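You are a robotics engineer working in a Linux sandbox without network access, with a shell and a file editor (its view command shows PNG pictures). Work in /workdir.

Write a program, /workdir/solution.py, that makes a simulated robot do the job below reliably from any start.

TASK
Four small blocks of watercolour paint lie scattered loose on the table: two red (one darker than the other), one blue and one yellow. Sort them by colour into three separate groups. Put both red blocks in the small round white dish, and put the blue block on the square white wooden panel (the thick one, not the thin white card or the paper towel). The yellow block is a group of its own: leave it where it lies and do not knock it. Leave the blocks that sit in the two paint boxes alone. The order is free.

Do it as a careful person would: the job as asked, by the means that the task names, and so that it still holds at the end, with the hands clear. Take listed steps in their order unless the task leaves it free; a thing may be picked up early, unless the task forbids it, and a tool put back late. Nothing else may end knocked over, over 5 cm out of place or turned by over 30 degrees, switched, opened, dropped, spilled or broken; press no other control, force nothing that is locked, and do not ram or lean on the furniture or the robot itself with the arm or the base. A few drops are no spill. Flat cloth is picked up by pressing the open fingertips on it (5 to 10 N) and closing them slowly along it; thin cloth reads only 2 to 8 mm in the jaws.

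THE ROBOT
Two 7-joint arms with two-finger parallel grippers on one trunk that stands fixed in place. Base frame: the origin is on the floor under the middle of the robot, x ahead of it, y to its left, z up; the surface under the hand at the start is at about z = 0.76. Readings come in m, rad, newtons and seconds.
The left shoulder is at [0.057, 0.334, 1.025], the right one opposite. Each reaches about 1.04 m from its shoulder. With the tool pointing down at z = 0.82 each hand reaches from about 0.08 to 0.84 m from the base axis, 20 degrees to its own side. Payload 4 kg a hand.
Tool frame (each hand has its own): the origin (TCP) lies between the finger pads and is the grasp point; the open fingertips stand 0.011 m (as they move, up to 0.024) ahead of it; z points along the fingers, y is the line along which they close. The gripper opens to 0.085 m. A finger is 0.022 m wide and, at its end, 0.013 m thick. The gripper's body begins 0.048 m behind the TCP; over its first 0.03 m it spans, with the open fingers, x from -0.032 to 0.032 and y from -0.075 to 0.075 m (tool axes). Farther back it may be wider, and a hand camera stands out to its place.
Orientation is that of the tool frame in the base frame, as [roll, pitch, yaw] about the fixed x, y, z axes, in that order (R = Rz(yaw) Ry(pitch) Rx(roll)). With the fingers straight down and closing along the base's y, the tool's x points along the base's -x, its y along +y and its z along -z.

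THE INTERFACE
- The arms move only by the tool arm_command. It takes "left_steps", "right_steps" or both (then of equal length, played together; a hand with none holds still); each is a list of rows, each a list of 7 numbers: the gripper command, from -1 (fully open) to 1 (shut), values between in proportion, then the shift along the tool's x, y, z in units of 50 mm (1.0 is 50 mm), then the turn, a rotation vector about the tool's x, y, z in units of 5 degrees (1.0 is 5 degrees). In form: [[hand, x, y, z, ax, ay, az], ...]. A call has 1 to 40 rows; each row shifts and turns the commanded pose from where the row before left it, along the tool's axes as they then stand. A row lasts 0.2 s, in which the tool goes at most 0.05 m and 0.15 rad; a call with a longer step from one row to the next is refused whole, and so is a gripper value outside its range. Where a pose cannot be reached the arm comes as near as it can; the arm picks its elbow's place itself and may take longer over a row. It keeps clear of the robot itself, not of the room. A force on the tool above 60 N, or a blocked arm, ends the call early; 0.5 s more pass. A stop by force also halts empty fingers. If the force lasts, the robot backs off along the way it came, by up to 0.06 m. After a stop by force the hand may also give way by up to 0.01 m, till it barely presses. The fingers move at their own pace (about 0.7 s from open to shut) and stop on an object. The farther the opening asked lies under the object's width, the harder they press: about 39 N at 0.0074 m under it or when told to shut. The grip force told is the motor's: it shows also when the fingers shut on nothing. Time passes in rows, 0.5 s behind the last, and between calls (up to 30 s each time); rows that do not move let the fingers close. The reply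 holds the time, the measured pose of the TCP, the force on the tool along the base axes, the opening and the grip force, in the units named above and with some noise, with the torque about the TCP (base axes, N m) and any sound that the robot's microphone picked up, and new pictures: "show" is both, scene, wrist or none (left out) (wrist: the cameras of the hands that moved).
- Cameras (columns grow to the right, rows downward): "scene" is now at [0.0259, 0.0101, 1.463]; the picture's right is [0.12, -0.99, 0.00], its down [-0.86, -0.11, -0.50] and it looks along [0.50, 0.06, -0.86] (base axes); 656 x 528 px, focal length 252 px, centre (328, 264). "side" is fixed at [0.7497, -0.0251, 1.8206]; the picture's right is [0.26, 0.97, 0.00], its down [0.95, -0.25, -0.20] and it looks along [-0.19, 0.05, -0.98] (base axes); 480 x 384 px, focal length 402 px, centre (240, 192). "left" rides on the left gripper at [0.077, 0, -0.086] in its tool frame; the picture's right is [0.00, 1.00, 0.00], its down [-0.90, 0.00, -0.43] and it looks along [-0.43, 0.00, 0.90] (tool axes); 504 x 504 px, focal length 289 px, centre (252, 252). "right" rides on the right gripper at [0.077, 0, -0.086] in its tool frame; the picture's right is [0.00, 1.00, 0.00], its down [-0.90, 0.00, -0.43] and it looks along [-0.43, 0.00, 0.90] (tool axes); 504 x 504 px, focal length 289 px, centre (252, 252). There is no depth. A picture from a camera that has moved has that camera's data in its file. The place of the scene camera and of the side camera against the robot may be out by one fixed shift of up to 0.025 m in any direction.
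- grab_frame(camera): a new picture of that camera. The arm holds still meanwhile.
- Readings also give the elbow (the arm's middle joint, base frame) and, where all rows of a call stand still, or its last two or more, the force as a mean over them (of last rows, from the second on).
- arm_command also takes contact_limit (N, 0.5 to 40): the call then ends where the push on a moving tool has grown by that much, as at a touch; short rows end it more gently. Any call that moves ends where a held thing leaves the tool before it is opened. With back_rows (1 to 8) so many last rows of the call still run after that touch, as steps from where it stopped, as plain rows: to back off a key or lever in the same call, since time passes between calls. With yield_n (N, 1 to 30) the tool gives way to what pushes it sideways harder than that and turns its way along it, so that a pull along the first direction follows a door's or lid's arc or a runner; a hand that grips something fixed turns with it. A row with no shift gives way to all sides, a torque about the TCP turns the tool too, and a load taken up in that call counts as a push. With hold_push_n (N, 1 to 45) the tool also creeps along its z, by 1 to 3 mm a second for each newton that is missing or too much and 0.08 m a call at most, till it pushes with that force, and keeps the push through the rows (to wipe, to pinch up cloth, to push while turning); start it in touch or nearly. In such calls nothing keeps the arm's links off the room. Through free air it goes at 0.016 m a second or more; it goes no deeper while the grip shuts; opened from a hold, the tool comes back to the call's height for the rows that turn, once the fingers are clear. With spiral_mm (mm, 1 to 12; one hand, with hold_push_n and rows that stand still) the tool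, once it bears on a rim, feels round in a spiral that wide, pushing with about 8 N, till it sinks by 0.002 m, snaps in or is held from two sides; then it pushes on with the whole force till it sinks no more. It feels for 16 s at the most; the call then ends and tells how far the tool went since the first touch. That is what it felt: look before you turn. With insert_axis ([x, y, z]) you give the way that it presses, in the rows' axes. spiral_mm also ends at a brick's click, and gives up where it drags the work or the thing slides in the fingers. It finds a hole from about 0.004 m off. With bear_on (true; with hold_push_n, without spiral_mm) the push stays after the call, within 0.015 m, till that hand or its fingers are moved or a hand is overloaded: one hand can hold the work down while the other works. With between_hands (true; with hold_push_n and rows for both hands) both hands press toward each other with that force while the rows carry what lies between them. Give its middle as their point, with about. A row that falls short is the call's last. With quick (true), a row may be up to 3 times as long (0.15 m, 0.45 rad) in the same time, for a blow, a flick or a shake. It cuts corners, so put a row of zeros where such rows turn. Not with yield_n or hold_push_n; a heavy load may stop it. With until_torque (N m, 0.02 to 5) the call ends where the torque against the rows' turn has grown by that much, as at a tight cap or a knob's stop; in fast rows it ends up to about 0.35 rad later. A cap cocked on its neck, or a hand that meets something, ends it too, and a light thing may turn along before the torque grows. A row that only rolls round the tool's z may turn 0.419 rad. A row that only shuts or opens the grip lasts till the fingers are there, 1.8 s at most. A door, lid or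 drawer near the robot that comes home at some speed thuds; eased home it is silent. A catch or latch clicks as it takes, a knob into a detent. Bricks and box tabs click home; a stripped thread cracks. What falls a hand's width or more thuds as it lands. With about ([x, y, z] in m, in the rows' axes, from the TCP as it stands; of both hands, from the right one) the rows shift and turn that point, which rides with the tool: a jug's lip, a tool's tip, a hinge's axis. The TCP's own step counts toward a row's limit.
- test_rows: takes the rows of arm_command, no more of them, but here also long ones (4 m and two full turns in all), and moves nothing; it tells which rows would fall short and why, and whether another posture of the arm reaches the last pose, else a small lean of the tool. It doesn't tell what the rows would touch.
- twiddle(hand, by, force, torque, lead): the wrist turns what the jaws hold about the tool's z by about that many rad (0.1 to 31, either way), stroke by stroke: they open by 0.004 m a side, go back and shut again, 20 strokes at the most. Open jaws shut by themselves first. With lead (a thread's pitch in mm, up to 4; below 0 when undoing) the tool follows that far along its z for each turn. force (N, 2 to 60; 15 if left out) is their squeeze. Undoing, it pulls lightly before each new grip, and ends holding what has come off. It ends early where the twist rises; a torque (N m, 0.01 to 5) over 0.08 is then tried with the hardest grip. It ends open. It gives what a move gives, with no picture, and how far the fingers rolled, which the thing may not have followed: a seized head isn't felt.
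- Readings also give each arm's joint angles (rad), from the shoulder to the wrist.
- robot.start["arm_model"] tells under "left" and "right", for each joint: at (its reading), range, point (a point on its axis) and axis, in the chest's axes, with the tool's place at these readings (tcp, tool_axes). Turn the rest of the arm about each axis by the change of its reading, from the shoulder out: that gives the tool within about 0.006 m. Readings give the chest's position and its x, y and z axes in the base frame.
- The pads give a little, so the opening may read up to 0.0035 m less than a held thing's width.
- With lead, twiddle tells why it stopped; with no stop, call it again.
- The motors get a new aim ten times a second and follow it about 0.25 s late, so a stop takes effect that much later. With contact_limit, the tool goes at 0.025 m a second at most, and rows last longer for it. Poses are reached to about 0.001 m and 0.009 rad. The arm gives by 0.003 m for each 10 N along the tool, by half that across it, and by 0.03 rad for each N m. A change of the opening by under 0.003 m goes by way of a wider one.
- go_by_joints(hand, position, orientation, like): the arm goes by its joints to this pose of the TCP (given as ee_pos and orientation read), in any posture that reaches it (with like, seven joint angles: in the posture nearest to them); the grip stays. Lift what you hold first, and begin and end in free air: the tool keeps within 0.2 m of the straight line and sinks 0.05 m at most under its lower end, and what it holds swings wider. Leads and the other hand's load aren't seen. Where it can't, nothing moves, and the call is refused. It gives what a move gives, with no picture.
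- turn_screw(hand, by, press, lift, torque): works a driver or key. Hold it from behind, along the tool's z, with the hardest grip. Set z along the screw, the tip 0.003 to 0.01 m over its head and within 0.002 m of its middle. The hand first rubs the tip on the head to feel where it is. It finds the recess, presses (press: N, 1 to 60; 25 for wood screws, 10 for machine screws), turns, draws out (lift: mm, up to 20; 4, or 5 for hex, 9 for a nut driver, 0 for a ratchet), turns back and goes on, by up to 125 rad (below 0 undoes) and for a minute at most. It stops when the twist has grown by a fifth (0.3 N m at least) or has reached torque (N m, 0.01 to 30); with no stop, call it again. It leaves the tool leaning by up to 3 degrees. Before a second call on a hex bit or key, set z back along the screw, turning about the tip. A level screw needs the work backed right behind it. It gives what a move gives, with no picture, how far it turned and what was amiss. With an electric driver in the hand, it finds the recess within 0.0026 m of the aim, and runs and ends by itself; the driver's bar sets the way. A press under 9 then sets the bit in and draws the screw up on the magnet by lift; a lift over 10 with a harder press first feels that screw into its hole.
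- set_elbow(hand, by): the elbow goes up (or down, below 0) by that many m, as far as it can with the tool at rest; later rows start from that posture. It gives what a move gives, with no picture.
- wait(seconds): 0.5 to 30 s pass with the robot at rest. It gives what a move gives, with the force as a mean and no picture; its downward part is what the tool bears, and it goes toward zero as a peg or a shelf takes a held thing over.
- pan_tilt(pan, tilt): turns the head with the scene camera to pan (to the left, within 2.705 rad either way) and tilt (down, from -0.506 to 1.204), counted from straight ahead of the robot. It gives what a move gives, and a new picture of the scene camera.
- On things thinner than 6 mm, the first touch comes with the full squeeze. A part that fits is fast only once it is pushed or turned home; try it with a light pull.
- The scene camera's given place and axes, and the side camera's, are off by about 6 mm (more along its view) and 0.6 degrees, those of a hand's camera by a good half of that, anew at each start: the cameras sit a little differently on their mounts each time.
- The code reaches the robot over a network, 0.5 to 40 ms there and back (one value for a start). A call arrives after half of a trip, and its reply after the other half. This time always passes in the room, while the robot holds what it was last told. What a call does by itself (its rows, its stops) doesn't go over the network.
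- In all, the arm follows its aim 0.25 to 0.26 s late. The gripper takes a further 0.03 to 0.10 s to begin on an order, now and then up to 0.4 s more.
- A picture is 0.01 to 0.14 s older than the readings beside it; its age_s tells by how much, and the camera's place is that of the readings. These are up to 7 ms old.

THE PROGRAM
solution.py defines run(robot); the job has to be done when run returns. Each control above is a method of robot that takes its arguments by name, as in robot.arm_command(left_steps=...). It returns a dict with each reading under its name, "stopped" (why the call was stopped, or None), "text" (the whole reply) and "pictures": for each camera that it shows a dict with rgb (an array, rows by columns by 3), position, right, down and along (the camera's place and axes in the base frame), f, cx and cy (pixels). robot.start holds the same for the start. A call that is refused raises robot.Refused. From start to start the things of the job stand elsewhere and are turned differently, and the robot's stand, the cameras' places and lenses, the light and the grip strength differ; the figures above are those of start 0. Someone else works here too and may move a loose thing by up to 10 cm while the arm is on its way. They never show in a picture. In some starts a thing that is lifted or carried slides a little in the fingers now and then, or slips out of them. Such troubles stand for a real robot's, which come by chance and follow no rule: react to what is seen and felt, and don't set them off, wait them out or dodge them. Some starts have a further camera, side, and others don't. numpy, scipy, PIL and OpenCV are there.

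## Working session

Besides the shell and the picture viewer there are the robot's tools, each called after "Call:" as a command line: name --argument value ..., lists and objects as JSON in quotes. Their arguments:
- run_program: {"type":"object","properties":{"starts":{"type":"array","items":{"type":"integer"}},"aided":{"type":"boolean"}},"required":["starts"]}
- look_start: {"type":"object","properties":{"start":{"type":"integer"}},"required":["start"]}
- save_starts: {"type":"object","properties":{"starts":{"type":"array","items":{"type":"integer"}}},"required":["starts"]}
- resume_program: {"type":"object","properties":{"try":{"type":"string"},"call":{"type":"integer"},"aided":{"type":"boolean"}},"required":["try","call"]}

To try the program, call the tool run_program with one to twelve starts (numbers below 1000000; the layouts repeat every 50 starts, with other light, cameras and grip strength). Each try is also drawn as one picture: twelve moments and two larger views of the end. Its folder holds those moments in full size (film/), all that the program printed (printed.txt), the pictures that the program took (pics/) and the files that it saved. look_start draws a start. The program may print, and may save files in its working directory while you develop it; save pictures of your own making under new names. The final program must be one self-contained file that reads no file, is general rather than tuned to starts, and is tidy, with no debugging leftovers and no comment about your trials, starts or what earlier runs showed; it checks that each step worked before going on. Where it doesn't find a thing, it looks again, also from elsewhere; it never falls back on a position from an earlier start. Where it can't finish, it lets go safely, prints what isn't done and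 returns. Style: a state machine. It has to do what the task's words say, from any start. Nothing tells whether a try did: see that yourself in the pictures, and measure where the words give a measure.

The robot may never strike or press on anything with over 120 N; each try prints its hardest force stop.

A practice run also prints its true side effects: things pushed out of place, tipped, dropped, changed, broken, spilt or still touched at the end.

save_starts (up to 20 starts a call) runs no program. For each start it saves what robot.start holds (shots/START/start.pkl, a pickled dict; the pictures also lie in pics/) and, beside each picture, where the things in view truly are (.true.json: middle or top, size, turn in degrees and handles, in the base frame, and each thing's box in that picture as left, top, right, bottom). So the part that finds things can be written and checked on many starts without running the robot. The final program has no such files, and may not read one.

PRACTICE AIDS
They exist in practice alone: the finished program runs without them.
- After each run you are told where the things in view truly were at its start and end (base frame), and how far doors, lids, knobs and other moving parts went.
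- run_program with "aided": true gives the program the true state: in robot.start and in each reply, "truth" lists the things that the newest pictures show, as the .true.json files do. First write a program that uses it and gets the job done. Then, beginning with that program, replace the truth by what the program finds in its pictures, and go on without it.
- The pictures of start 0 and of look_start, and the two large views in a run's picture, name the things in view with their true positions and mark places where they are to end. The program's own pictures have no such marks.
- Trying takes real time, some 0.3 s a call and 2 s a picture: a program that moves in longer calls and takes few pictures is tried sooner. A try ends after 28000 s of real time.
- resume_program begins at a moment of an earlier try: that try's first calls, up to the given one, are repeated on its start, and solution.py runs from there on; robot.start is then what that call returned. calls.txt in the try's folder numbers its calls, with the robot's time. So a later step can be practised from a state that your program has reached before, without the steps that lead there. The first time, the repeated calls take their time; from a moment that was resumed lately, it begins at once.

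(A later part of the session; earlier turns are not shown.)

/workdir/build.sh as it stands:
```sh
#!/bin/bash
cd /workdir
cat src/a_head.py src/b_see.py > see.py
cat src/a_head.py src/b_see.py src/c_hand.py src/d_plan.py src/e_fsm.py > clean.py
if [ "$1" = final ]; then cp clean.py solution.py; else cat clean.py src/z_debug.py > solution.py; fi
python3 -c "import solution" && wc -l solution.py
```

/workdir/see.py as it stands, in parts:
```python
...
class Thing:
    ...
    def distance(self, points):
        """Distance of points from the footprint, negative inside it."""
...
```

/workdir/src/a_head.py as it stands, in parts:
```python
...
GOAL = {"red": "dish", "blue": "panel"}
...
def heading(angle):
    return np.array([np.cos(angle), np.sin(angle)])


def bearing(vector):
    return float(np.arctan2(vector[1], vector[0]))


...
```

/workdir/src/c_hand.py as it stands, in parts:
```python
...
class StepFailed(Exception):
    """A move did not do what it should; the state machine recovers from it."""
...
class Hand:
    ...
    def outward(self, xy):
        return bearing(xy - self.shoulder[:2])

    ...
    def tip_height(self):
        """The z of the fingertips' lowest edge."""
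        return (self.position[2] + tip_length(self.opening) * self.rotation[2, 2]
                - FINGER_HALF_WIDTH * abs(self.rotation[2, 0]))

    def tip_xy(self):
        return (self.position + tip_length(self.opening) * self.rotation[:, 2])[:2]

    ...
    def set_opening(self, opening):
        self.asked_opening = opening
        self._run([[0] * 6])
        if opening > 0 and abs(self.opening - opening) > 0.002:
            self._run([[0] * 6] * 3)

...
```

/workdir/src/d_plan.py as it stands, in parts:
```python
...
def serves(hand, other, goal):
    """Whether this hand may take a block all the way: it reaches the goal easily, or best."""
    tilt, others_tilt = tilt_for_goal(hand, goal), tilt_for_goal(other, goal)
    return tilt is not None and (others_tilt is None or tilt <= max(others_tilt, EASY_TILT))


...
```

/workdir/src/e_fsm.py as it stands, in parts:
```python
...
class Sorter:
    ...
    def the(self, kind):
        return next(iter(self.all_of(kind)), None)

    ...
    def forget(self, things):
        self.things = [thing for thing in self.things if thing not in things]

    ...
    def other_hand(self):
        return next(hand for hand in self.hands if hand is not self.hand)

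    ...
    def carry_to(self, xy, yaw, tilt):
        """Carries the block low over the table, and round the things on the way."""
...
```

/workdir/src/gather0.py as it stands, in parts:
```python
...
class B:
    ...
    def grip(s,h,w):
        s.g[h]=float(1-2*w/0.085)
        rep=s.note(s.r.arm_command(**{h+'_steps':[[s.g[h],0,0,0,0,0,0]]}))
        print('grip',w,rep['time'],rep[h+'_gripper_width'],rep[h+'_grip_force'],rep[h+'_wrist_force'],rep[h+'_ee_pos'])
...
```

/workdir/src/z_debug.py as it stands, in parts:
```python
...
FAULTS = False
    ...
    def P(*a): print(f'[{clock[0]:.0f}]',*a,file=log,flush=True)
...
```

```bash
cd /workdir; cat src/e_fsm.py; cat src/z_debug.py; cat dig.py
```

```text
# ---------------------------------------------------------------- the state machine

class Sorter:
    """Each state is a method that does one step, checks it and returns the next state.

    get_ready -> survey -> choose -> aim -> grasp -> carry -> set_down -> inspect -> choose ...
    choose goes to search when a thing is missing, and to verify when all seems done;
    any step that fails goes to recover; finish ends the run.
    """

    MOST_STEPS = 200
    MOST_GRASPS = 16
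    # Camera stations of a hand: x, y to its own side, height over the table, yaw, tilt.
    SURVEY = ((0.47, 0.45, 0.30, 0.0, 0.55), (0.62, 0.30, 0.20, -0.9, 0.1),
              (0.62, 0.20, 0.20, 0.9, 0.1), (0.47, 0.15, 0.30, 0.0, 0.55))
    SEARCH = ((0.60, 0.50, 0.24, 0.0, 0.15), (0.72, 0.45, 0.20, 0.0, 0.45),
              (0.72, 0.15, 0.20, -0.2, 0.45), (0.58, 0.12, 0.24, -0.2, 0.1))

    def __init__(self, robot):
        self.robot = robot
        self.hands = Hand(robot, "left"), Hand(robot, "right")
        self.hand = self.hands[0]
        self.table = TABLE_GUESS
        self.things = []
        self.grip = None
        self.berth = None
        self.failed_grips = []
        self.lost_at = None
        self.grasps = 0
        self.carry_tries = 0
        self.maybe_tipped = False
        self.searched = False
        self.verified = False

    def run(self):
        state = self.get_ready
        for _ in range(self.MOST_STEPS):
            try:
                state = state()
            except (StepFailed, self.robot.Refused) as trouble:
                print(f"{state.__name__}: {trouble}")
                state = self.recover
            if state == self.finish:
                break
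        self.finish()

    # ---- what is known

    def all_of(self, kind):
        return [thing for thing in self.things if thing.kind == kind]

    def the(self, kind):
        return next(iter(self.all_of(kind)), None)

    def missing(self):
        return [kind for kind, count in COUNT.items() if len(self.all_of(kind)) < count]

    def at_goal(self, block):
        goal = self.the(GOAL[block.kind])
        return goal is not None and length(block.xy - goal.xy) < GOAL_RADIUS[goal.kind]

    def unsorted(self):
        return [thing for thing in self.things if thing.kind in GOAL and not self.at_goal(thing)]

    def forget(self, things):
        self.things = [thing for thing in self.things if thing not in things]

    def merge(self, view, kind, seen):
        """Keeps the most credible of the new and the earlier sightings of one kind."""
        known = self.all_of(kind)
        ranked = [(thing.quality, thing) for thing in seen]
        for old in known:
            if all(length(old.xy - new.xy) > SAME_PLACE for new in seen):
                ranked.append((0.0 if view.shows(old) else old.quality - 0.15, old))
        ranked.sort(key=lambda pair: -pair[0])
        self.forget(known)
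        self.things += [thing for _, thing in ranked[:COUNT[kind]]]

    def study(self, view):
        """Finds the things in a view and brings what is known up to date."""
        seen = find_goals(view, self.table)
        for kind in GOAL.values():
            self.merge(view, kind, [thing for thing in seen if thing.kind == kind])
        goals = self.all_of("dish") + self.all_of("panel")
        for kind in ("red", "blue", "yellow"):
            blocks = find_blocks(view, kind, self.table, goals, self.maybe_tipped and kind in GOAL)
            self.merge(view, kind, blocks)
            seen += blocks
        return [thing for thing in seen if thing in self.things]

    def plan(self, block):
        goal = self.the(GOAL[block.kind])
        if goal is None:
            return None
        grip = plan_grip(block, goal, self.things, self.hands, self.failed_grips)
        panel = self.the("panel")
        if grip is None and panel and panel.distance(block.footprint()).min() < 0:
            block.base = panel.floor  # It leans on the panel's edge, so a finger may stand there.
            grip = plan_grip(block, goal, self.things, self.hands, self.failed_grips)
        return grip

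    # ---- moves shared by the states

    def lift_to(self, hand, z):
        if hand.tip_height() < z - 0.002:
            hand.rise(z - hand.tip_height())

    def lift_clear(self, hand):
        self.lift_to(hand, self.table + CLEAR_HEIGHT)

    def check_held(self):
        if not self.hand.holds_something():
            raise StepFailed(f"the {self.grip.block.kind} block is gone from the fingers")

    def park(self, hand):
        if length(hand.position - hand.park_pose()[0]) > 0.02:
            self.lift_clear(hand)
            hand.move(*hand.park_pose())

    def use(self, hand):
        """Gives the room over the table to this hand."""
        self.hand = hand
        self.park(self.other_hand())
        self.lift_clear(hand)

    def other_hand(self):
        return next(hand for hand in self.hands if hand is not self.hand)

    def nearest_hand(self, xy):
        return min(self.hands, key=lambda hand: length(xy - hand.shoulder[:2]))

    def look_at(self, hand, xy, distance, yaw=None, tilt=0.0, ahead=0.02):
        self.use(hand)
        yaw = hand.outward(xy) if yaw is None else yaw
        pose = hand.view_pose(np.r_[xy, self.table], yaw, tilt, distance, ahead)
        hand.move(*pose, speed=0.12 if hand.holds_something() else 0.2)
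        return self.study(hand.photograph())

    def view_from(self, hand, station):
        x, y, height, yaw, tilt = station
        self.use(hand)
        position = np.array([x, y * hand.side, self.table + height])
        hand.move(*hand.within_reach(position, attitude(yaw * hand.side, tilt)))
        return hand.photograph()

    def look_into(self, hand, goal):
        """Looks afresh at the dish or the panel, from other sides too if a block seems gone."""
        expected = [t for t in self.things if t.kind in GOAL and goal.distance(t.xy) < 0]
        for swing in (0.0, 0.9, -0.9):
            self.forget([t for t in self.things if t.kind in GOAL and goal.distance(t.xy) < 0])
            seen = self.look_at(hand, goal.xy, 0.15, hand.outward(goal.xy) + swing)
            blocks = [thing for thing in seen if thing.kind in GOAL]
            if any(thing.kind == goal.kind for thing in seen):
                goal = self.the(goal.kind)
                if sum(goal.distance(block.xy) < 0 for block in blocks) >= len(expected):
                    return
        if not any(thing.kind == goal.kind for thing in seen):
            self.forget([goal])
        self.lost_at = goal.xy

    def carry_to(self, xy, yaw, tilt):
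        """Carries the block low over the table, and round the things on the way."""
        hand = self.hand
        shun = [t for t in self.things if t.kind not in GOAL and t.distance(xy) > 0] + self.unsorted()
        spots = spots_among(self.things + [self.grip.block])
        spots = spots[np.linalg.norm(spots - hand.shoulder[:2], axis=1) < hand.radius(self.table, tilt)]
        route = carry_route(hand.tip_xy(), xy, shun, spots)
        for point in route:
            z = carry_height(hand.tip_xy(), point, self.things, self.table)
            self.lift_to(hand, z)
            turned_to = yaw if point is route[-1] else hand.outward(point)
            hand.move(*hand.within_reach(*tool_pose(point, z, turned_to, tilt, hand.opening)), speed=0.12)

    def see_goal_again(self, goal):
        """The goal as the carrying hand sees it: past its fingers or, failing that, from higher up."""
        view = self.hand.photograph()
        white_or_shaded = np.maximum(view.colour[goal.kind], 0.85 * view.unlike_table * view.clear)
        fresh = fit(view, goal, white_or_shaded, least_seen=0.3)
        if fresh.quality > 0.45 and length(fresh.xy - goal.xy) < 0.012:
            return fresh
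        for distance in (0.115, 0.18, 0.28):
            for thing in self.look_at(self.hand, goal.xy, distance, ahead=0.04):
                if thing.kind == goal.kind:
                    return thing
        self.forget([goal])
        return None

    def let_go(self, hand):
        hand.set_opening(hand.opening + 0.005)
        self.lift_clear(hand)
        hand.set_opening(FULL_OPENING)

    def put_down_here(self, hand):
        """Lowers the held block onto whatever is under it, and lets go."""
        for _ in range(8):
            way = hand.tip_height() - self.table + 0.004
            if way < 0.001 or hand.feel_down(min(way, 0.045)):
                break
        self.lost_at = hand.position[:2]
        self.let_go(hand)

    # ---- the states

    def get_ready(self):
        for hand in self.hands:
            if hand.opening < 0.95 * FULL_OPENING:
                hand.set_opening(FULL_OPENING)
        for hand in sorted(self.hands, key=lambda hand: -hand.side * hand.position[1]):
            hand.take_posture(*hand.park_pose())
        return self.survey

    def survey(self):
        views = [self.view_from(hand, station) for hand in self.hands for station in self.SURVEY]
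        mounts, self.table = calibrate(views)
        for hand in self.hands:
            hand.mount = mounts[hand.name]
        for view in views:
            self.study(view)
        return self.choose

    def choose(self):
        if self.missing() and not self.searched:
            return self.search
        grips = [grip for grip in map(self.plan, self.unsorted()) if grip]
        if grips and self.grasps < self.MOST_GRASPS:
            self.grip = min(grips, key=lambda grip: grip.cost + 0.1 * (grip.hand is not self.hand))
            return self.aim
        return self.finish if self.verified else self.verify

    def search(self):
        """Looks where a thing was last known, then all over the table."""
        self.searched = True
        self.maybe_tipped = self.grasps > 0
        if self.lost_at is not None:
            xy, self.lost_at = self.lost_at, None
            hand = self.hand if length(xy - self.hand.position[:2]) < 0.15 else self.nearest_hand(xy)
            for swing, distance in ((0.0, 0.22), (1.0, 0.16), (-1.0, 0.16)):
                self.look_at(hand, xy, distance, hand.outward(xy) + swing, ahead=0.03)
                if not self.missing():
                    return self.choose
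        for stations in (self.SURVEY, self.SEARCH):
            for hand in sorted(self.hands, key=lambda hand: hand is not self.hand):
                for station in stations:
                    self.study(self.view_from(hand, station))
                    if not self.missing():
                        return self.choose
        return self.choose

    def aim(self):
        """Closes in on the block until a near look agrees with the look before it."""
        grip, distance, misses = self.grip, 0.15, 0
        self.verified = self.searched = False
        self.grasps += 1
        for _ in range(7):
            block, hand = grip.block, grip.hand
            swing = (0.0, -0.6, 0.6)[misses]
            yaw = hand.outward(block.xy) + swing if misses else grip.yaw
            seen = self.look_at(hand, block.xy, distance, yaw, grip.tilt, ahead=0.01)
            found = [t for t in seen if t.kind == block.kind and length(t.xy - block.xy) < 0.02]
            if not found:
                misses, distance = misses + 1, 0.15
                if block not in self.things:
                    return self.choose
                if misses == 3:
                    self.forget([block])
                    self.lost_at = block.xy
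                    return self.choose
                continue
            fresh = min(found, key=lambda thing: length(thing.xy - block.xy))
            grip = None if self.at_goal(fresh) else self.plan(fresh)
            if grip is None or grip.hand is not hand and grip.cost < self.grip.cost - 0.1:
                return self.choose
            if distance < 0.1 and grip.hand is hand and length(fresh.xy - block.xy) < 0.004:
                self.grip = grip
                return self.grasp
            distance, misses = 0.085, 0
        return self.choose

    def grasp(self):
        grip, hand, block = self.grip, self.hand, self.grip.block
        self.failed_grips.append(grip)
        self.lost_at = block.xy

        def pose(z):
            return tool_pose(grip.xy, z, grip.yaw, grip.tilt, grip.opening)

        hand.set_opening(grip.opening)
        hover = max(t.top for t in self.things if t.distance(block.xy) < 0.045) + 0.008
        hand.move(*pose(self.table + CLEAR_HEIGHT), speed=0.12)
        hand.move(*pose(hover), speed=0.08)
        hand.trim()
        hand.feel_down(hover - self.table + 0.004)
        if hand.tip_height() > block.top - 0.004:
            raise StepFailed("the fingers came down on something")
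        hand.rise((tip_length(grip.span) - tip_length(grip.opening)) * np.cos(grip.tilt) + 0.001)
        hand.set_opening(0)
        self.forget([block])
        if not 0.006 < hand.opening < BLOCK_FLAT[0] + 0.003:
            self.let_go(hand)
            raise StepFailed(f"the fingers did not shut on the {block.kind} block")
        self.carry_tries = 0
        self.lift_to(hand, carry_height(block.xy, block.xy, self.things, self.table))
        self.check_held()
        self.failed_grips.pop()
        return self.carry

    def carry(self):
        """Brings the block to its goal, seen anew, or to a spot that the other hand reaches."""
        grip, hand = self.grip, self.hand
        self.carry_tries += 1
        goal = self.the(GOAL[grip.block.kind])
        if goal is None or self.carry_tries > 4:
            return self.put_back
        if not serves(hand, self.other_hand(), goal):
            return self.relay
        yaw = hand.outward(goal.xy)
        self.carry_to(goal.xy - 0.018 * heading(yaw), yaw, grip.tilt)
        fresh = self.see_goal_again(goal)
        if fresh is None:
            return self.put_back
        if length(fresh.xy - goal.xy) > 0.015:
            return self.carry
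        if goal.kind == "dish":
            inside = [t for t in self.things if t.kind in GOAL and fresh.bears(t.xy)]
            self.berth = berth_in_dish(grip, fresh, inside)
        else:
            self.berth = berth_on_level(grip, fresh.xy, yaw, fresh.top, self.table)
        return self.set_down if self.berth else self.put_back

    def relay(self):
        """Brings the block to a spot that is seen to be free, for the other hand to take over."""
        grip, hand = self.grip, self.hand
        goal = self.the(GOAL[grip.block.kind])
        spot = relay_spot(hand, self.other_hand(), grip.block, goal, self.things)
        if spot is None:
            return self.put_back
        self.carry_to(spot - [0.03, 0], 0.0, grip.tilt)
        self.study(hand.photograph())
        if min(thing.distance(spot) for thing in self.things) < 0.03:
            return self.carry
        self.berth = berth_on_level(grip, spot, 0.0, self.table, self.table)
        return self.set_down if self.berth else self.put_back

    def set_down(self):
        """Feels its way down, and lets go only at the height where the block should rest."""
        hand, berth = self.hand, self.berth
        self.check_held()
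        self.carry_to(berth.xy, berth.yaw, berth.tilt)
        hand.trim()
        touched = hand.feel_down(hand.tip_height() - berth.lowest)
        self.check_held()
        if berth.must_touch and not touched:
            raise StepFailed("there is nothing under the block")
        if hand.tip_height() > berth.highest and self.carry_tries < 3:
            raise StepFailed("the block or a finger came down on something")
        if touched:
            hand.rise(0.001)
        self.let_go(hand)
        return self.inspect

    def inspect(self):
        """Looks at the block that was just set down."""
        block = self.grip.carried(self.berth.xy, self.berth.yaw)
        goal = self.the(GOAL[block.kind])
        if goal and goal.distance(block.xy) < 0:
            self.things.append(block)
            self.look_into(self.hand, goal)
        else:
            self.lost_at = block.xy
            self.look_at(self.hand, block.xy, 0.15)
        return self.choose

    def put_back(self):
        """Returns the held block to where it came from, so that the hand is free to search."""
        self.carry_to(self.grip.xy, self.grip.yaw, self.grip.tilt)
        self.put_down_here(self.hand)
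        return self.choose

    def verify(self):
        """A last fresh look into the dish and at the panel."""
        goals = self.all_of("dish") + self.all_of("panel")
        for goal in sorted(goals, key=lambda goal: self.nearest_hand(goal.xy) is not self.hand):
            self.look_into(self.nearest_hand(goal.xy), goal)
        self.verified = True
        return self.choose

    def recover(self):
        hand = self.hand
        if hand.asked_opening == 0:
            hand.set_opening(0)
            if hand.holds_something():
                if self.carry_tries > 5:
                    self.put_down_here(hand)
                    return self.choose
                return self.carry
            self.lost_at = hand.position[:2]
            self.maybe_tipped = True
        self.lift_clear(hand)
        hand.set_opening(FULL_OPENING)
        return self.choose if self.things else self.survey

    def finish(self):
        for hand in (self.hand, *self.hands):
            try:
                if hand.holds_something():
                    self.put_down_here(hand)
                self.park(hand)
            except (StepFailed, self.robot.Refused) as trouble:
                print(f"finish: {trouble}")
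        undone = [f"a {block.kind} block is not at the {GOAL[block.kind]}" for block in self.unsorted()]
        undone += [f"not found: {kind}" for kind in self.missing() if kind != "yellow"]
        if undone or not self.verified:
            print("Not done: " + "; ".join(undone or ["the result was not checked"]))
        else:
            print("Done: both red blocks are in the dish and the blue block is on the panel.")


def run(robot):
    Sorter(robot).run()


import pickle, traceback, time
_run = run
FAULTS = False
def run(robot):
    shots=[];T={};log=open('log.txt','w');clock=[0]
    def P(*a): print(f'[{clock[0]:.0f}]',*a,file=log,flush=True)
    def upd(rep):
        for x in rep.get('truth') or []: T[x['name'].split()[0]]=x
    upd(robot.start)
    og=robot.grab_frame;oa=robot.arm_command
    def gf(**k):
        r=og(**k);upd(r);return r
    def ac(**k):
        r=oa(**k);clock[0]=r['time']
        if r['stopped']: P('   STOP',r['stopped'][:110])
        if 'sound' in r['text'] or 'hear' in r['text']: P('   SOUND',[l for l in r['text'].split('\n') if 'sound' in l or 'hear' in l])
        return r
    robot.grab_frame=gf;robot.arm_command=ac
    S=Sorter(robot);cur=['']
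    op=Hand.photograph
    def ph(h):
        v=op(h);v.idx=len(shots)
        shots.append(dict(tag=cur[0],hand=h.name,pic=v.picture,pose=(h.position,h.rotation),width=h.opening,truth=dict(T)))
        return v
    Hand.photograph=ph
    ofd=Hand.feel_down
    def fd(h,by):
        r=ofd(h,by);P('   feel',r,f'tip {(h.tip_height()-0.76)*1000:.1f} w {h.opening*1000:.1f} at',h.position[:2],'j',h.joints);return r
    Hand.feel_down=fd
    oso=Hand.set_opening
    def so(h,o):
        oso(h,o)
        if o==0:P(f'   shut {h.opening*1000:.1f} tip {(h.tip_height()-0.76)*1000:.1f}')
    Hand.set_opening=so
    ost=S.study
    def st(v):
        r=ost(v);P('   view',v.idx,v.hand_name[0],' | '.join(f"{t.kind} {t.xy[0]:.3f} {t.xy[1]:.3f} {np.degrees(t.yaw)%180:.0f} q{t.quality:.2f}{' TIPPED' if t.size in BLOCK_TIPPED else ''}" for t in r));return r
    S.study=st
    osg=S.see_goal_again
    def sg(g):
        r=osg(g);tr=T.get('mixing' if g.kind=='dish' else 'white')
        P('   again',g.kind,'was',g.xy.round(4),'now',r and r.xy.round(4),r and round(r.quality,2),'true',tr and tr['centre'][:2],f'tip {(S.hand.tip_height()-.76)*1000:.0f}');return r
    S.see_goal_again=sg
    if FAULTS:
        rng=np.random.default_rng(int(robot.start['left_ee_pos'][0]*1e4));osd=S.set_down;done=[]
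        def set_down():
            g=S.the(GOAL[S.grip.block.kind]);h=S.hand
            k=S.grip.block.kind
            if g.distance(S.berth.xy)<0 and done.count(k)<(2 if k=='red' else 1) and (not done or done[-1]!='skip'):
                done.append(k)
                a=rng.uniform(-1.7,1.7)+(np.pi if g.xy[0]>0.68 else 0)
                if k=='blue': a=g.yaw+np.round((a-g.yaw)/(np.pi/2))*np.pi/2
                xy=g.xy+heading(a)*(rng.uniform(0.040,0.052) if k=='red' else rng.uniform(0.049,0.062));z=rng.uniform(0.05,0.095)
                P('   INJECT drop',k,xy.round(3),round(z,3))
                h.move(*h.within_reach(*tool_pose(xy,S.table+z,S.berth.yaw,S.berth.tilt,h.opening)),speed=0.1)
                h.set_opening(h.opening+0.01);h.asked_opening=0
                raise StepFailed('injected drop')
            return osd()
        S.set_down=set_down
    def wrapstate(n):
        f=getattr(S,n)
        def g():
            cur[0]=n;x=''
            if n=='grasp':
                q=S.grip;x=f'{q.hand.name} {q.block.kind} xy {q.xy.round(3)} yaw {np.degrees(q.yaw):.0f} tilt {q.tilt} span {q.span} open {q.opening:.3f} cost {q.cost:.2f}'
            if n=='set_down':
                q=S.berth;x=f'xy {q.xy.round(3)} yaw {np.degrees(q.yaw):.0f} tilt {q.tilt}'
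            if n=='finish':x=f'table {S.table:.4f} mounts {[(h.mount*1000).round(1).tolist() for h in S.hands]}'
            P(n,x)
            try: return f()
            except Exception as e: P('   FAIL',repr(e));raise
        g.__name__=n;setattr(S,n,g)
    for n in 'get_ready survey choose search aim grasp carry relay set_down inspect put_back verify recover finish'.split(): wrapstate(n)
    try: S.run()
    finally: pickle.dump(shots,open('shots.pkl','wb'))
import sys,glob,pickle,re,numpy as np
for d in sorted(glob.glob(sys.argv[1]),key=lambda s:(s.split('_')[0],int(s.split('start')[-1]))):
    L=[l.rstrip() for l in open(d+'/log.txt') if 'force on the tool changed' not in l]
    for i,l in enumerate(L):
        if 'FAIL' in l:
            print('==',d,l[:130])
            prev=[x for x in L[:i] if re.search(r'\] grasp',x)][-1:]
            for x in prev: print('     ',x[:120])
            n=0
            for x in L[i+1:]:
                if ' view ' in x or re.search(r'\] (search|aim|grasp|carry|survey|put_back)',x):
                    print('        ',x[:170]); n+=1
                if re.search(r'\] (aim|carry)',x) or n>8: break
```

```bash
cd /workdir; grep -h again runs/011_*/log.txt | head -50; python3 - <<'E'
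s=open('src/z_debug.py').read()
a=s.index("    if FAULTS:"); b=s.index("    def wrapstate")
new='''    if FAULTS:
        rng=np.random.default_rng(int(robot.start['left_ee_pos'][0]*1e4));ocy=S.carry;osd=S.set_down;done=[]
        plan=list(rng.permutation(['moved','lowdrop','blind']))
        def carry():
            g=S.the(GOAL[S.grip.block.kind])
            if g is not None and S.carry_tries==0 and plan and serves(S.hand,S.other_hand(),g):
                k=plan.pop(0);done.append(k)
                if k=='moved':
                    for _ in range(100):
                        d=heading(rng.uniform(0,6.28))*rng.uniform(0.05,0.10)
                        if 0.53<(g.xy+d)[0]<0.80 and min(t.distance(g.xy+d) for t in S.things if t is not g and g.distance(t.xy)>0)>0.05: break
                    for t in [t for t in S.things if t is g or g.distance(t.xy)<0]: t.xy=t.xy+d
                    P('   INJECT moved',g.kind,d.round(3))
                if k=='blind':
                    keep=S.see_goal_again
                    def once(g):
                        S.see_goal_again=keep;S.forget([g]);P('   INJECT blind');return None
                    S.see_goal_again=once
                if k=='lowdrop':
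                    h=S.hand
                    a=bearing(h.tip_xy()-g.xy)
                    if g.kind=='panel': a=g.yaw+np.round((a-g.yaw)/(np.pi/2))*np.pi/2
                    xy=g.xy+heading(a)*(rng.uniform(0.036,0.052) if g.kind=='dish' else rng.uniform(0.049,0.062))
                    S.carry_to(xy,h.outward(xy),S.grip.tilt)
                    P('   INJECT drop',g.kind,xy.round(3),round(h.tip_height()-S.table,3))
                    h.set_opening(h.opening+0.01);h.asked_opening=0
                    raise StepFailed('injected drop')
            return ocy()
        S.carry=carry
'''
s=s[:a]+new+s[b:]
s=s.replace("FAULTS = False","FAULTS = True")
open('src/z_debug.py','w').write(s)
E
./build.sh
```

```text
[100]    again panel was [ 0.694 -0.337] now [ 0.693 -0.336] 0.91 true [0.693, -0.336] tip 21
[143]    again dish was [0.669 0.383] now [0.673 0.384] 0.91 true [0.671, 0.384] tip 38
[182]    again dish was [0.67  0.385] now [0.674 0.388] 0.82 true [0.672, 0.388] tip 40
[100]    again dish was [0.724 0.131] now [0.727 0.131] 0.88 true [0.724, 0.132] tip 38
[144]    again panel was [ 0.675 -0.534] now [ 0.675 -0.535] 0.83 true [0.672, -0.533] tip 20
[181]    again dish was [0.726 0.129] now [0.728 0.134] 0.83 true [0.725, 0.133] tip 38
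[104]    again dish was [0.724 0.318] now [0.727 0.319] 0.9 true [0.725, 0.319] tip 39
[144]    again dish was [0.723 0.32 ] now [0.727 0.319] 0.87 true [0.725, 0.32] tip 39
[186]    again panel was [ 0.644 -0.153] now [ 0.643 -0.152] 0.92 true [0.643, -0.153] tip 22
[128]    again panel was [ 0.65  -0.527] now [ 0.651 -0.527] 0.93 true [0.649, -0.527] tip 22
[169]    again dish was [0.641 0.103] now [0.642 0.106] 0.92 true [0.641, 0.104] tip 39
[216]    again dish was [0.641 0.104] now [0.642 0.105] 0.82 true [0.64, 0.106] tip 37
[118]    again panel was [ 0.666 -0.508] now [ 0.668 -0.503] 0.88 true [0.665, -0.503] tip 21
[158]    again dish was [0.69  0.143] now [0.692 0.145] 0.9 true [0.691, 0.143] tip 37
[199]    again dish was [0.692 0.141] now [0.692 0.143] 0.76 true [0.691, 0.143] tip 39
[105]    again dish was [0.74  0.449] now [0.743 0.45 ] 0.89 true [0.74, 0.45] tip 40
[146]    again dish was [0.741 0.449] now [0.743 0.449] 0.82 true [0.74, 0.449] tip 37
[188]    again panel was [ 0.72  -0.149] now [ 0.721 -0.146] 0.87 true [0.72, -0.146] tip 22
[102]    again dish was [0.624 0.25 ] now [0.627 0.251] 0.91 true [0.624, 0.251] tip 38
[146]    again panel was [ 0.637 -0.538] now [ 0.637 -0.538] 0.94 true [0.635, -0.537] tip 20
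[191]    again dish was [0.625 0.248] now [0.627 0.248] 0.8 true [0.625, 0.248] tip 37
[101]    again panel was [ 0.623 -0.097] now [ 0.624 -0.098] 0.92 true [0.622, -0.097] tip 24
[143]    again dish was [0.729 0.457] now [0.731 0.458] 0.86 true [0.728, 0.458] tip 37
[188]    again dish was [0.729 0.46 ] now [0.731 0.46 ] 0.85 true [0.729, 0.46] tip 39
[104]    again panel was [ 0.55  -0.281] now [ 0.553 -0.28 ] 0.89 true [0.55, -0.279] tip 22
[143]    again dish was [0.606 0.152] now [0.606 0.15 ] 0.86 true [0.603, 0.151] tip 39
[188]    again dish was [0.604 0.15 ] now [0.605 0.151] 0.88 true [0.603, 0.15] tip 38
[106]    again dish was [0.6  0.41] now [0.603 0.412] 0.89 true [0.6, 0.411] tip 38
[142]    again dish was [0.601 0.41 ] now [0.604 0.411] 0.82 true [0.601, 0.41] tip 38
[177]    again panel was [ 0.679 -0.116] now [ 0.679 -0.116] 0.93 true [0.677, -0.116] tip 24
[130]    again panel was [ 0.665 -0.33 ] now [ 0.664 -0.329] 0.93 true [0.663, -0.328] tip 22
[176]    again dish was [0.673 0.471] now [0.675 0.475] 0.91 true [0.672, 0.474] tip 38
[222]    again dish was [0.673 0.473] now [0.676 0.474] 0.82 true [0.673, 0.473] tip 36
[166]    again panel was [ 0.607 -0.581] now [ 0.609 -0.582] 0.9 true [0.608, -0.581] tip 21
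[210]    again dish was [0.685 0.134] now [0.687 0.134] 0.82 true [0.685, 0.134] tip 38
[244]    again dish was [0.683 0.131] now [0.685 0.131] 0.79 true [0.683, 0.131] tip 38
1231 solution.py
```

Call:
run_program --starts '[112,113,114,115,116,117,118,119,120,121,128,129]' --aided true

```text
start 112: the program ran to its end; ended at 302 s after 177 calls; force stops 0; side effects: none; picture: runs/012_start112/film.png
truly, at the start (base frame, m): crimson paint pan middle [0.691, 0.351, 0.765], turned -117.0 degrees; mixing dish middle [0.594, 0.382, 0.775], turned -33.0 degrees; scarlet paint pan middle [0.633, 0.026, 0.765], turned 75.0 degrees; cobalt blue paint pan middle [0.61, 0.195, 0.765], turned -130.0 degrees; white painting panel middle [0.592, -0.084, 0.765], turned -85.0 degrees; lemon yellow paint pan middle [0.693, 0.182, 0.765], turned -176.0 degrees; pencil middle [0.85, 0.33, 0.764], turned -78.0 degrees
truly, at the end (base frame, m): crimson paint pan middle [0.596, 0.368, 0.772], turned -88.0 degrees; mixing dish middle [0.595, 0.381, 0.775], turned -34.0 degrees; scarlet paint pan middle [0.596, 0.391, 0.772], turned -90.0 degrees; cobalt blue paint pan middle [0.594, -0.085, 0.774], turned -128.0 degrees; white painting panel middle [0.592, -0.084, 0.765], turned -85.0 degrees; lemon yellow paint pan middle [0.693, 0.182, 0.765], turned -176.0 degrees
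truly, parts that move: dryer filter lid turns from 0 (shut) to 110 (open) degrees: -0 at the start, -0 to -0 on the way, -0 at the end; ink pad lid turns from 0 (shut) to 125 (open) degrees: -0 at the start, -0 to -0 on the way, -0 at the end
carry: injected drop
Done: both red blocks are in the dish and the blue block is on the panel.

start 113: the program ran to its end; ended at 311 s after 183 calls; force stops 0; side effects: pan crimson tipped; picture: runs/012_start113/film.png
truly, at the start (base frame, m): crimson paint pan middle [0.649, 0.166, 0.765], turned -88.0 degrees; mixing dish middle [0.815, 0.39, 0.775], turned -127.0 degrees; scarlet paint pan middle [0.698, 0.193, 0.765], turned 22.0 degrees; cobalt blue paint pan middle [0.708, 0.037, 0.765], turned -112.0 degrees; white painting panel middle [0.827, -0.219, 0.765], turned -99.0 degrees; lemon yellow paint pan middle [0.831, 0.031, 0.765], turned -78.0 degrees
truly, at the end (base frame, m): crimson paint pan middle [0.812, 0.398, 0.772], turned -64.0 degrees; mixing dish middle [0.816, 0.387, 0.775], turned -128.0 degrees; scarlet paint pan middle [0.82, 0.374, 0.772], turned 100.0 degrees; cobalt blue paint pan middle [0.83, -0.219, 0.774], turned -81.0 degrees; white painting panel middle [0.827, -0.219, 0.765], turned -99.0 degrees; lemon yellow paint pan middle [0.831, 0.031, 0.765], turned -78.0 degrees
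truly, parts that move: dryer filter lid turns from 0 (shut) to 110 (open) degrees: -0 at the start, -0 to -0 on the way, -0 at the end
carry: injected drop
Done: both red blocks are in the dish and the blue block is on the panel.

start 114: the program ran to its end; ended at 307 s after 196 calls; force stops 0; side effects: pan scarlet tipped; picture: runs/012_start114/film.png
truly, at the start (base frame, m): crimson paint pan middle [0.675, 0.208, 0.765], turned 56.0 degrees; mixing dish middle [0.771, 0.281, 0.775], turned 175.0 degrees; scarlet paint pan middle [0.804, -0.082, 0.765], turned -6.0 degrees; cobalt blue paint pan middle [0.832, -0.246, 0.765], turned -168.0 degrees; white painting panel middle [0.66, -0.157, 0.765], turned 26.0 degrees; lemon yellow paint pan middle [0.626, 0.061, 0.765], turned -40.0 degrees
truly, at the end (base frame, m): crimson paint pan middle [0.779, 0.28, 0.772], turned 83.0 degrees; mixing dish middle [0.772, 0.279, 0.775], turned 176.0 degrees; scarlet paint pan middle [0.767, 0.264, 0.777], turned 83.0 degrees; cobalt blue paint pan middle [0.661, -0.16, 0.774], turned -164.0 degrees; white painting panel middle [0.66, -0.157, 0.765], turned 26.0 degrees; lemon yellow paint pan middle [0.626, 0.061, 0.765], turned -40.0 degrees
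truly, parts that move: dryer filter lid turns from 0 (shut) to 110 (open) degrees: -0 at the start, -0 to -0 on the way, -0 at the end
carry: injected drop
carry: the left arm was stopped: stopped in row 16 (left hand): the held thing left the tool; the commanded pose is now the measured one
Done: both red blocks are in the dish and the blue block is on the panel.

start 115: the program ran to its end; ended at 299 s after 181 calls; force stops 0; side effects: pan cobalt blue tipped; picture: runs/012_start115/film.png
truly, at the start (base frame, m): crimson paint pan middle [0.654, 0.308, 0.765], turned 71.0 degrees; mixing dish middle [0.763, 0.239, 0.775], turned -171.0 degrees; scarlet paint pan middle [0.652, -0.102, 0.765], turned 176.0 degrees; cobalt blue paint pan middle [0.624, 0.077, 0.765], turned 78.0 degrees; white painting panel middle [0.727, -0.197, 0.765], turned 14.0 degrees; lemon yellow paint pan middle [0.66, 0.221, 0.765], turned -36.0 degrees
truly, at the end (base frame, m): crimson paint pan middle [0.764, 0.23, 0.772], turned 80.0 degrees; mixing dish middle [0.765, 0.242, 0.775], turned -168.0 degrees; scarlet paint pan middle [0.77, 0.253, 0.772], turned -102.0 degrees; cobalt blue paint pan middle [0.734, -0.195, 0.78], turned -162.0 degrees; white painting panel middle [0.727, -0.197, 0.765], turned 14.0 degrees; lemon yellow paint pan middle [0.66, 0.221, 0.765], turned -36.0 degrees
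truly, parts that move: ink pad lid turns from 0 (shut) to 125 (open) degrees: -0 at the start, -0 to -0 on the way, -0 at the end
carry: injected drop
Done: both red blocks are in the dish and the blue block is on the panel.

start 116: the program ran to its end; ended at 363 s after 232 calls; force stops 0; side effects: none; picture: runs/012_start116/film.png
truly, at the start (base frame, m): crimson paint pan middle [0.689, -0.068, 0.765], turned -104.0 degrees; mixing dish middle [0.826, 0.122, 0.775], turned 75.0 degrees; scarlet paint pan middle [0.751, -0.434, 0.765], turned -111.0 degrees; cobalt blue paint pan middle [0.674, -0.028, 0.765], turned 93.0 degrees; white painting panel middle [0.778, -0.607, 0.765], turned 144.0 degrees; lemon yellow paint pan middle [0.832, -0.297, 0.765], turned -89.0 degrees
truly, at the end (base frame, m): crimson paint pan middle [0.828, 0.135, 0.772], turned -99.0 degrees; mixing dish middle [0.826, 0.125, 0.775], turned 74.0 degrees; scarlet paint pan middle [0.823, 0.113, 0.772], turned -102.0 degrees; cobalt blue paint pan middle [0.78, -0.609, 0.774], turned -21.0 degrees; white painting panel middle [0.778, -0.607, 0.765], turned 144.0 degrees; lemon yellow paint pan middle [0.832, -0.297, 0.765], turned -89.0 degrees
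truly, parts that move: dryer filter lid turns from 0 (shut) to 110 (open) degrees: -0 at the start, -0 to -0 on the way, -0 at the end; ink pad lid turns from 0 (shut) to 125 (open) degrees: -0 at the start, -0 to -0 on the way, -0 at the end
carry: injected drop
relay: the right arm was stopped: stopped in row 15 (right hand): the held thing left the tool; the commanded pose is now the measured one
Done: both red blocks are in the dish and the blue block is on the panel.

start 117: the program ran to its end; ended at 326 s after 189 calls; force stops 0; side effects: none; picture: runs/012_start117/film.png
truly, at the start (base frame, m): crimson paint pan middle [0.669, 0.177, 0.765], turned -120.0 degrees; mixing dish middle [0.696, 0.358, 0.775], turned 84.0 degrees; scarlet paint pan middle [0.744, 0.171, 0.765], turned 84.0 degrees; cobalt blue paint pan middle [0.755, 0.117, 0.765], turned 55.0 degrees; white painting panel middle [0.787, -0.034, 0.765], turned 17.0 degrees; lemon yellow paint pan middle [0.663, 0.134, 0.765], turned -103.0 degrees
truly, at the end (base frame, m): crimson paint pan middle [0.685, 0.357, 0.772], turned -165.0 degrees; mixing dish middle [0.695, 0.361, 0.775], turned 95.0 degrees; scarlet paint pan middle [0.708, 0.368, 0.772], turned 30.0 degrees; cobalt blue paint pan middle [0.786, -0.035, 0.774], turned 62.0 degrees; white painting panel middle [0.787, -0.034, 0.765], turned 17.0 degrees; lemon yellow paint pan middle [0.663, 0.134, 0.765], turned -103.0 degrees
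truly, parts that move: ink pad lid turns from 0 (shut) to 125 (open) degrees: -0 at the start, -0 to -0 on the way, -0 at the end
carry: the left arm was stopped: stopped in row 3 (left hand): the held thing left the tool; the commanded pose is now the measured one
carry: the left arm was stopped: stopped in row 11 (left hand): the held thing left the tool; the commanded pose is now the measured one
Done: both red blocks are in the dish and the blue block is on the panel.

start 118: the program ran to its end; ended at 319 s after 200 calls; force stops 0; side effects: pan cobalt blue tipped; picture: runs/012_start118/film.png
truly, at the start (base frame, m): crimson paint pan middle [0.83, 0.266, 0.765], turned -19.0 degrees; mixing dish middle [0.711, 0.343, 0.775], turned -169.0 degrees; scarlet paint pan middle [0.823, 0.019, 0.765], turned 65.0 degrees; cobalt blue paint pan middle [0.639, 0.1, 0.765], turned 18.0 degrees; white painting panel middle [0.736, -0.118, 0.765], turned 95.0 degrees; lemon yellow paint pan middle [0.767, 0.262, 0.765], turned 113.0 degrees; eraser middle [0.95, 0.5, 0.766], turned -60.0 degrees
truly, at the end (base frame, m): crimson paint pan middle [0.703, 0.343, 0.772], turned -3.0 degrees; mixing dish middle [0.713, 0.343, 0.775], turned -170.0 degrees; scarlet paint pan middle [0.726, 0.343, 0.772], turned -1.0 degrees; cobalt blue paint pan middle [0.739, -0.117, 0.78], turned 24.0 degrees; white painting panel middle [0.736, -0.118, 0.765], turned 95.0 degrees; lemon yellow paint pan middle [0.767, 0.262, 0.765], turned 113.0 degrees
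truly, parts that move: ink pad lid turns from 0 (shut) to 125 (open) degrees: -0 at the start, -0 to -0 on the way, -0 at the end
carry: injected drop
Done: both red blocks are in the dish and the blue block is on the panel.

start 119: the program ran to its end; ended at 369 s after 217 calls; force stops 0; side effects: none; picture: runs/012_start119/film.png
truly, at the start (base frame, m): crimson paint pan middle [0.642, -0.056, 0.765], turned 8.0 degrees; mixing dish middle [0.629, 0.063, 0.775], turned -27.0 degrees; scarlet paint pan middle [0.562, -0.144, 0.765], turned -178.0 degrees; cobalt blue paint pan middle [0.728, 0.188, 0.765], turned 69.0 degrees; white painting panel middle [0.608, -0.402, 0.765], turned 90.0 degrees; lemon yellow paint pan middle [0.628, -0.226, 0.765], turned 30.0 degrees; wide wash brush middle [0.85, 0.13, 0.765], turned 78.0 degrees; pencil middle [0.85, 0.33, 0.764], turned -78.0 degrees
truly, at the end (base frame, m): crimson paint pan middle [0.628, 0.154, 0.772], turned 59.0 degrees; mixing dish middle [0.621, 0.142, 0.775], turned -25.0 degrees; scarlet paint pan middle [0.616, 0.132, 0.772], turned -114.0 degrees; cobalt blue paint pan middle [0.609, -0.402, 0.774], turned 83.0 degrees; white painting panel middle [0.608, -0.402, 0.765], turned 90.0 degrees; lemon yellow paint pan middle [0.628, -0.226, 0.765], turned 30.0 degrees
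truly, parts that move: dryer heat switch slides from 0 (shut) to 16 (open) mm: 16 at the start, 16 to 16 on the way, 16 at the end
carry: injected drop
Done: both red blocks are in the dish and the blue block is on the panel.

start 120: the program ran to its end; ended at 317 s after 181 calls; force stops 0; side effects: none; picture: runs/012_start120/film.png
truly, at the start (base frame, m): crimson paint pan middle [0.66, -0.174, 0.765], turned -22.0 degrees; mixing dish middle [0.687, 0.235, 0.775], turned -73.0 degrees; scarlet paint pan middle [0.695, 0.087, 0.765], turned 88.0 degrees; cobalt blue paint pan middle [0.74, 0.143, 0.765], turned 134.0 degrees; white painting panel middle [0.599, -0.381, 0.765], turned -129.0 degrees; lemon yellow paint pan middle [0.535, -0.199, 0.765], turned -94.0 degrees; wide wash brush middle [0.85, 0.13, 0.765], turned 78.0 degrees
truly, at the end (base frame, m): crimson paint pan middle [0.701, 0.247, 0.78], turned 46.0 degrees; mixing dish middle [0.686, 0.235, 0.775], turned -72.0 degrees; scarlet paint pan middle [0.691, 0.233, 0.772], turned 77.0 degrees; cobalt blue paint pan middle [0.598, -0.383, 0.774], turned 85.0 degrees; white painting panel middle [0.599, -0.381, 0.765], turned -129.0 degrees; lemon yellow paint pan middle [0.535, -0.199, 0.765], turned -94.0 degrees
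truly, parts that move: dryer filter lid turns from 0 (shut) to 110 (open) degrees: -0 at the start, -0 to -0 on the way, -0 at the end; ink pad lid turns from 0 (shut) to 125 (open) degrees: -0 at the start, -0 to -0 on the way, -0 at the end
carry: injected drop
Done: both red blocks are in the dish and the blue block is on the panel.

start 121: the program ran to its end; ended at 278 s after 168 calls; force stops 0; side effects: pan scarlet tipped; picture: runs/012_start121/film.png
truly, at the start (base frame, m): crimson paint pan middle [0.778, 0.362, 0.765], turned -116.0 degrees; mixing dish middle [0.682, 0.277, 0.775], turned 86.0 degrees; scarlet paint pan middle [0.574, 0.006, 0.765], turned -154.0 degrees; cobalt blue paint pan middle [0.703, 0.123, 0.765], turned 69.0 degrees; white painting panel middle [0.76, 0.031, 0.765], turned 77.0 degrees; lemon yellow paint pan middle [0.667, 0.037, 0.765], turned -142.0 degrees; pencil middle [0.9, 0.33, 0.764], turned -78.0 degrees
truly, at the end (base frame, m): crimson paint pan middle [0.673, 0.269, 0.772], turned -109.0 degrees; mixing dish middle [0.675, 0.279, 0.775], turned 64.0 degrees; scarlet paint pan middle [0.681, 0.291, 0.772], turned 64.0 degrees; cobalt blue paint pan middle [0.761, 0.03, 0.774], turned 66.0 degrees; white painting panel middle [0.76, 0.031, 0.765], turned 77.0 degrees; lemon yellow paint pan middle [0.667, 0.037, 0.765], turned -142.0 degrees
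truly, parts that move: ink pad lid turns from 0 (shut) to 125 (open) degrees: -0 at the start, -0 to -0 on the way, -0 at the end
carry: injected drop
Done: both red blocks are in the dish and the blue block is on the panel.

start 128: the program ran to its end; ended at 346 s after 207 calls; force stops 0; side effects: pan crimson tipped; picture: runs/012_start128/film.png
truly, at the start (base frame, m): crimson paint pan middle [0.729, 0.146, 0.765], turned 83.0 degrees; mixing dish middle [0.618, 0.101, 0.775], turned -79.0 degrees; scarlet paint pan middle [0.692, -0.173, 0.765], turned 82.0 degrees; cobalt blue paint pan middle [0.779, -0.168, 0.765], turned 21.0 degrees; white painting panel middle [0.63, -0.416, 0.765], turned -26.0 degrees; lemon yellow paint pan middle [0.76, -0.02, 0.765], turned 73.0 degrees
truly, at the end (base frame, m): crimson paint pan middle [0.628, 0.092, 0.772], turned -48.0 degrees; mixing dish middle [0.619, 0.101, 0.775], turned -78.0 degrees; scarlet paint pan middle [0.613, 0.109, 0.772], turned 133.0 degrees; cobalt blue paint pan middle [0.631, -0.417, 0.774], turned -8.0 degrees; white painting panel middle [0.63, -0.416, 0.765], turned -26.0 degrees; lemon yellow paint pan middle [0.76, -0.02, 0.765], turned 73.0 degrees
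truly, parts that move: dryer filter lid turns from 0 (shut) to 110 (open) degrees: -0 at the start, -0 to -0 on the way, -0 at the end; ink pad lid turns from 0 (shut) to 125 (open) degrees: -0 at the start, -0 to -0 on the way, -0 at the end
grasp: the fingers did not shut on the red block
carry: injected drop
Done: both red blocks are in the dish and the blue block is on the panel.

start 129: the program ran to its end; ended at 293 s after 174 calls; force stops 0; side effects: none; picture: runs/012_start129/film.png
truly, at the start (base frame, m): crimson paint pan middle [0.629, 0.212, 0.765], turned 179.0 degrees; mixing dish middle [0.843, 0.145, 0.775], turned -60.0 degrees; scarlet paint pan middle [0.641, 0.27, 0.765], turned 73.0 degrees; cobalt blue paint pan middle [0.694, 0.057, 0.765], turned 72.0 degrees; white painting panel middle [0.796, -0.22, 0.765], turned 67.0 degrees; lemon yellow paint pan middle [0.722, -0.089, 0.765], turned 146.0 degrees
truly, at the end (base frame, m): crimson paint pan middle [0.846, 0.159, 0.772], turned -113.0 degrees; mixing dish middle [0.843, 0.148, 0.775], turned -60.0 degrees; scarlet paint pan middle [0.841, 0.137, 0.772], turned 68.0 degrees; cobalt blue paint pan middle [0.825, -0.156, 0.765], turned 94.0 degrees; white painting panel middle [0.796, -0.22, 0.765], turned 67.0 degrees; lemon yellow paint pan middle [0.722, -0.089, 0.765], turned 146.0 degrees
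truly, parts that move: dryer filter lid turns from 0 (shut) to 110 (open) degrees: -0 at the start, -0 to -0 on the way, -0 at the end; ink pad lid turns from 0 (shut) to 125 (open) degrees: -0 at the start, -0 to -0 on the way, -0 at the end
carry: injected drop
grasp: the fingers did not shut on the red block
Not done: a blue block is not at the panel
```

```bash
cd /workdir; grep -v 'force on the tool' runs/012_start129/log.txt | cut -c1-220 | tail -90
```

```text
[0] get_ready 
[0] survey 
[45]    view 0 l dish 0.843 0.145 0 q0.88 | red 0.641 0.270 164 q0.93 | red 0.629 0.212 88 q0.86
[45]    view 1 l red 0.642 0.269 164 q0.96 | red 0.629 0.212 90 q0.91
[45]    view 2 l dish 0.839 0.146 0 q0.88 | red 0.642 0.269 162 q0.96 | red 0.629 0.211 88 q0.90
[45]    view 3 l dish 0.842 0.145 0 q0.92 | panel 0.800 -0.224 68 q0.82 | red 0.642 0.270 166 q0.93 | red 0.629 0.212 88 q0.84 | blue 0.695 0.056 164 q0.95 | yellow 0.723 -0.090 48 q0.82
[45]    view 4 r panel 0.799 -0.217 66 q0.83
[45]    view 5 r 
[45]    view 6 r panel 0.796 -0.220 66 q0.92 | yellow 0.722 -0.089 60 q0.88
[45]    view 7 r dish 0.842 0.145 0 q0.93 | panel 0.799 -0.221 66 q0.90 | blue 0.694 0.058 164 q0.95 | yellow 0.723 -0.089 56 q0.79
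[45] choose 
[45] aim 
[62]    view 8 r blue 0.694 0.057 164 q0.98 | yellow 0.722 -0.089 56 q0.83
[66]    view 9 r blue 0.694 0.057 162 q0.98
[66] grasp right blue xy [0.694 0.057] yaw -18 tilt 0.24 span 0.021 open 0.039 cost 0.39
[77]    feel True tip 0.1 w 39.3 at [0.6906 0.0583] j [0.586, 1.213, -0.161, 0.651, 0.375, 1.161, -1.08]
[79]    shut 21.2 tip 2.3
[80] carry 
[85]    INJECT blind
[85] put_back 
[94]    feel True tip 2.2 w 21.2 at [0.6917 0.0582] j [0.586, 1.215, -0.162, 0.637, 0.377, 1.173, -1.068]
[98] choose 
[98] search 
[101]    view 10 r red 0.641 0.270 160 q0.95 | red 0.628 0.212 92 q0.87 | blue 0.694 0.057 164 q0.97 | yellow 0.721 -0.090 56 q0.86
[106]    view 11 r blue 0.694 0.057 164 q0.98 | yellow 0.721 -0.091 56 q0.84
[113]    view 12 r blue 0.694 0.057 164 q0.98 | yellow 0.722 -0.090 60 q0.82
[119]    view 13 r panel 0.799 -0.218 66 q0.83
[119] choose 
[119] aim 
[125]    view 14 r blue 0.694 0.058 164 q0.98 | yellow 0.722 -0.089 56 q0.83
[129]    view 15 r blue 0.694 0.058 162 q0.98
[129] grasp right blue xy [0.694 0.058] yaw -18 tilt 0.24 span 0.021 open 0.039 cost 0.39
[139]    feel True tip 0.3 w 39.4 at [0.691  0.0587] j [0.646, 1.215, 0.054, 0.634, 0.157, 1.161, -1.002]
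[141]    shut 21.2 tip 1.4
[142] carry 
[147]    INJECT drop panel [ 0.822 -0.166] 0.021
[148]    FAIL StepFailed('injected drop')
[148] recover 
[149]    shut 0.2 tip 22.2
[152] choose 
[152] search 
[154]    view 16 r panel 0.795 -0.220 66 q0.97 | blue 0.825 -0.157 6 q0.89 | yellow 0.722 -0.088 56 q0.71
[154] choose 
[154] aim 
[166]    view 17 l red 0.642 0.269 164 q0.97 | red 0.629 0.212 88 q0.91
[170]    view 18 l red 0.642 0.270 164 q0.96 | red 0.630 0.212 88 q0.92
[170] grasp left red xy [0.63  0.212] yaw -92 tilt 0.4 span 0.021 open 0.039 cost 0.54
[180]    feel True tip 0.3 w 39.8 at [0.6308 0.2169] j [-0.091, 0.937, -0.143, 1.353, -0.365, 0.902, 1.845]
[182]    shut 21.3 tip 1.4
[184] carry 
[184]    INJECT moved dish [-0.059  0.005]
[192]    view 20 l dish 0.841 0.145 0 q0.92
[192]    again dish was [0.783  0.1501] now [0.841 0.145] 0.92 true [0.843, 0.145] tip 88
[192] carry 
[196]    again dish was [0.841 0.145] now [0.845 0.145] 0.67 true [0.843, 0.145] tip 38
[196] set_down xy [0.848 0.157] yaw -14 tilt 0.4
[200]    feel False tip 20.3 w 21.3 at [0.8436 0.1592] j [0.339, 1.164, 0.4, 0.77, -0.476, 0.867, 0.236]
[204] inspect 
[206]    view 22 l dish 0.843 0.148 0 q0.92 | red 0.846 0.158 158 q0.97
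[206] choose 
[206] aim 
[213]    view 23 l red 0.641 0.270 162 q0.97
[216]    view 24 l red 0.641 0.269 164 q0.96
[216] grasp left red xy [0.641 0.269] yaw -16 tilt 0.4 span 0.021 open 0.039 cost 0.48
[226]    feel True tip 0.3 w 39.0 at [0.6366 0.2719] j [0.108, 0.75, 0.086, 1.808, -0.663, 0.237, 0.838]
[228]    shut 0.1 tip 0.9
[232]    FAIL StepFailed('the fingers did not shut on the red block')
[232] recover 
[233] choose 
[233] search 
[236]    view 25 l red 0.638 0.212 156 q0.95
[236] choose 
[236] aim 
[239]    view 26 l red 0.639 0.213 158 q0.97
[242]    view 27 l red 0.639 0.213 156 q0.96
[242] grasp left red xy [0.639 0.213] yaw -24 tilt 0.4 span 0.021 open 0.039 cost 0.48
[252]    feel True tip 0.3 w 39.2 at [0.6341 0.2131] j [0.168, 0.763, 0.04, 1.777, -0.564, 0.257, 0.805]
[254]    shut 21.2 tip 1.0
[256] carry 
[260]    again dish was [0.843 0.148] now [0.845 0.148] 0.64 true [0.843, 0.148] tip 38
[260] set_down xy [0.84  0.133] yaw -18 tilt 0.4
[266]    feel False tip 25.8 w 21.2 at [0.8341 0.1361] j [0.356, 1.143, 0.38, 0.796, -0.487, 0.862, 0.314]
[269] inspect 
[272]    view 29 l dish 0.843 0.148 0 q0.87 | red 0.846 0.158 158 q0.97 | red 0.840 0.136 160 q0.85
[272] choose 
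[272] verify 
[277]    view 30 l dish 0.843 0.148 0 q0.87 | red 0.846 0.158 158 q0.97 | red 0.841 0.136 160 q0.85
[288]    view 31 r panel 0.795 -0.219 66 q0.96 | blue 0.824 -0.156 6 q0.87 | yellow 0.723 -0.089 56 q0.61
[288] choose 
[288] finish table 0.7606 mounts [[0.3, 2.8, -2.9, -3.5, -0.2, 1.3], [-1.1, 2.1, 3.8, 2.3, -9.8, -1.4]]
```

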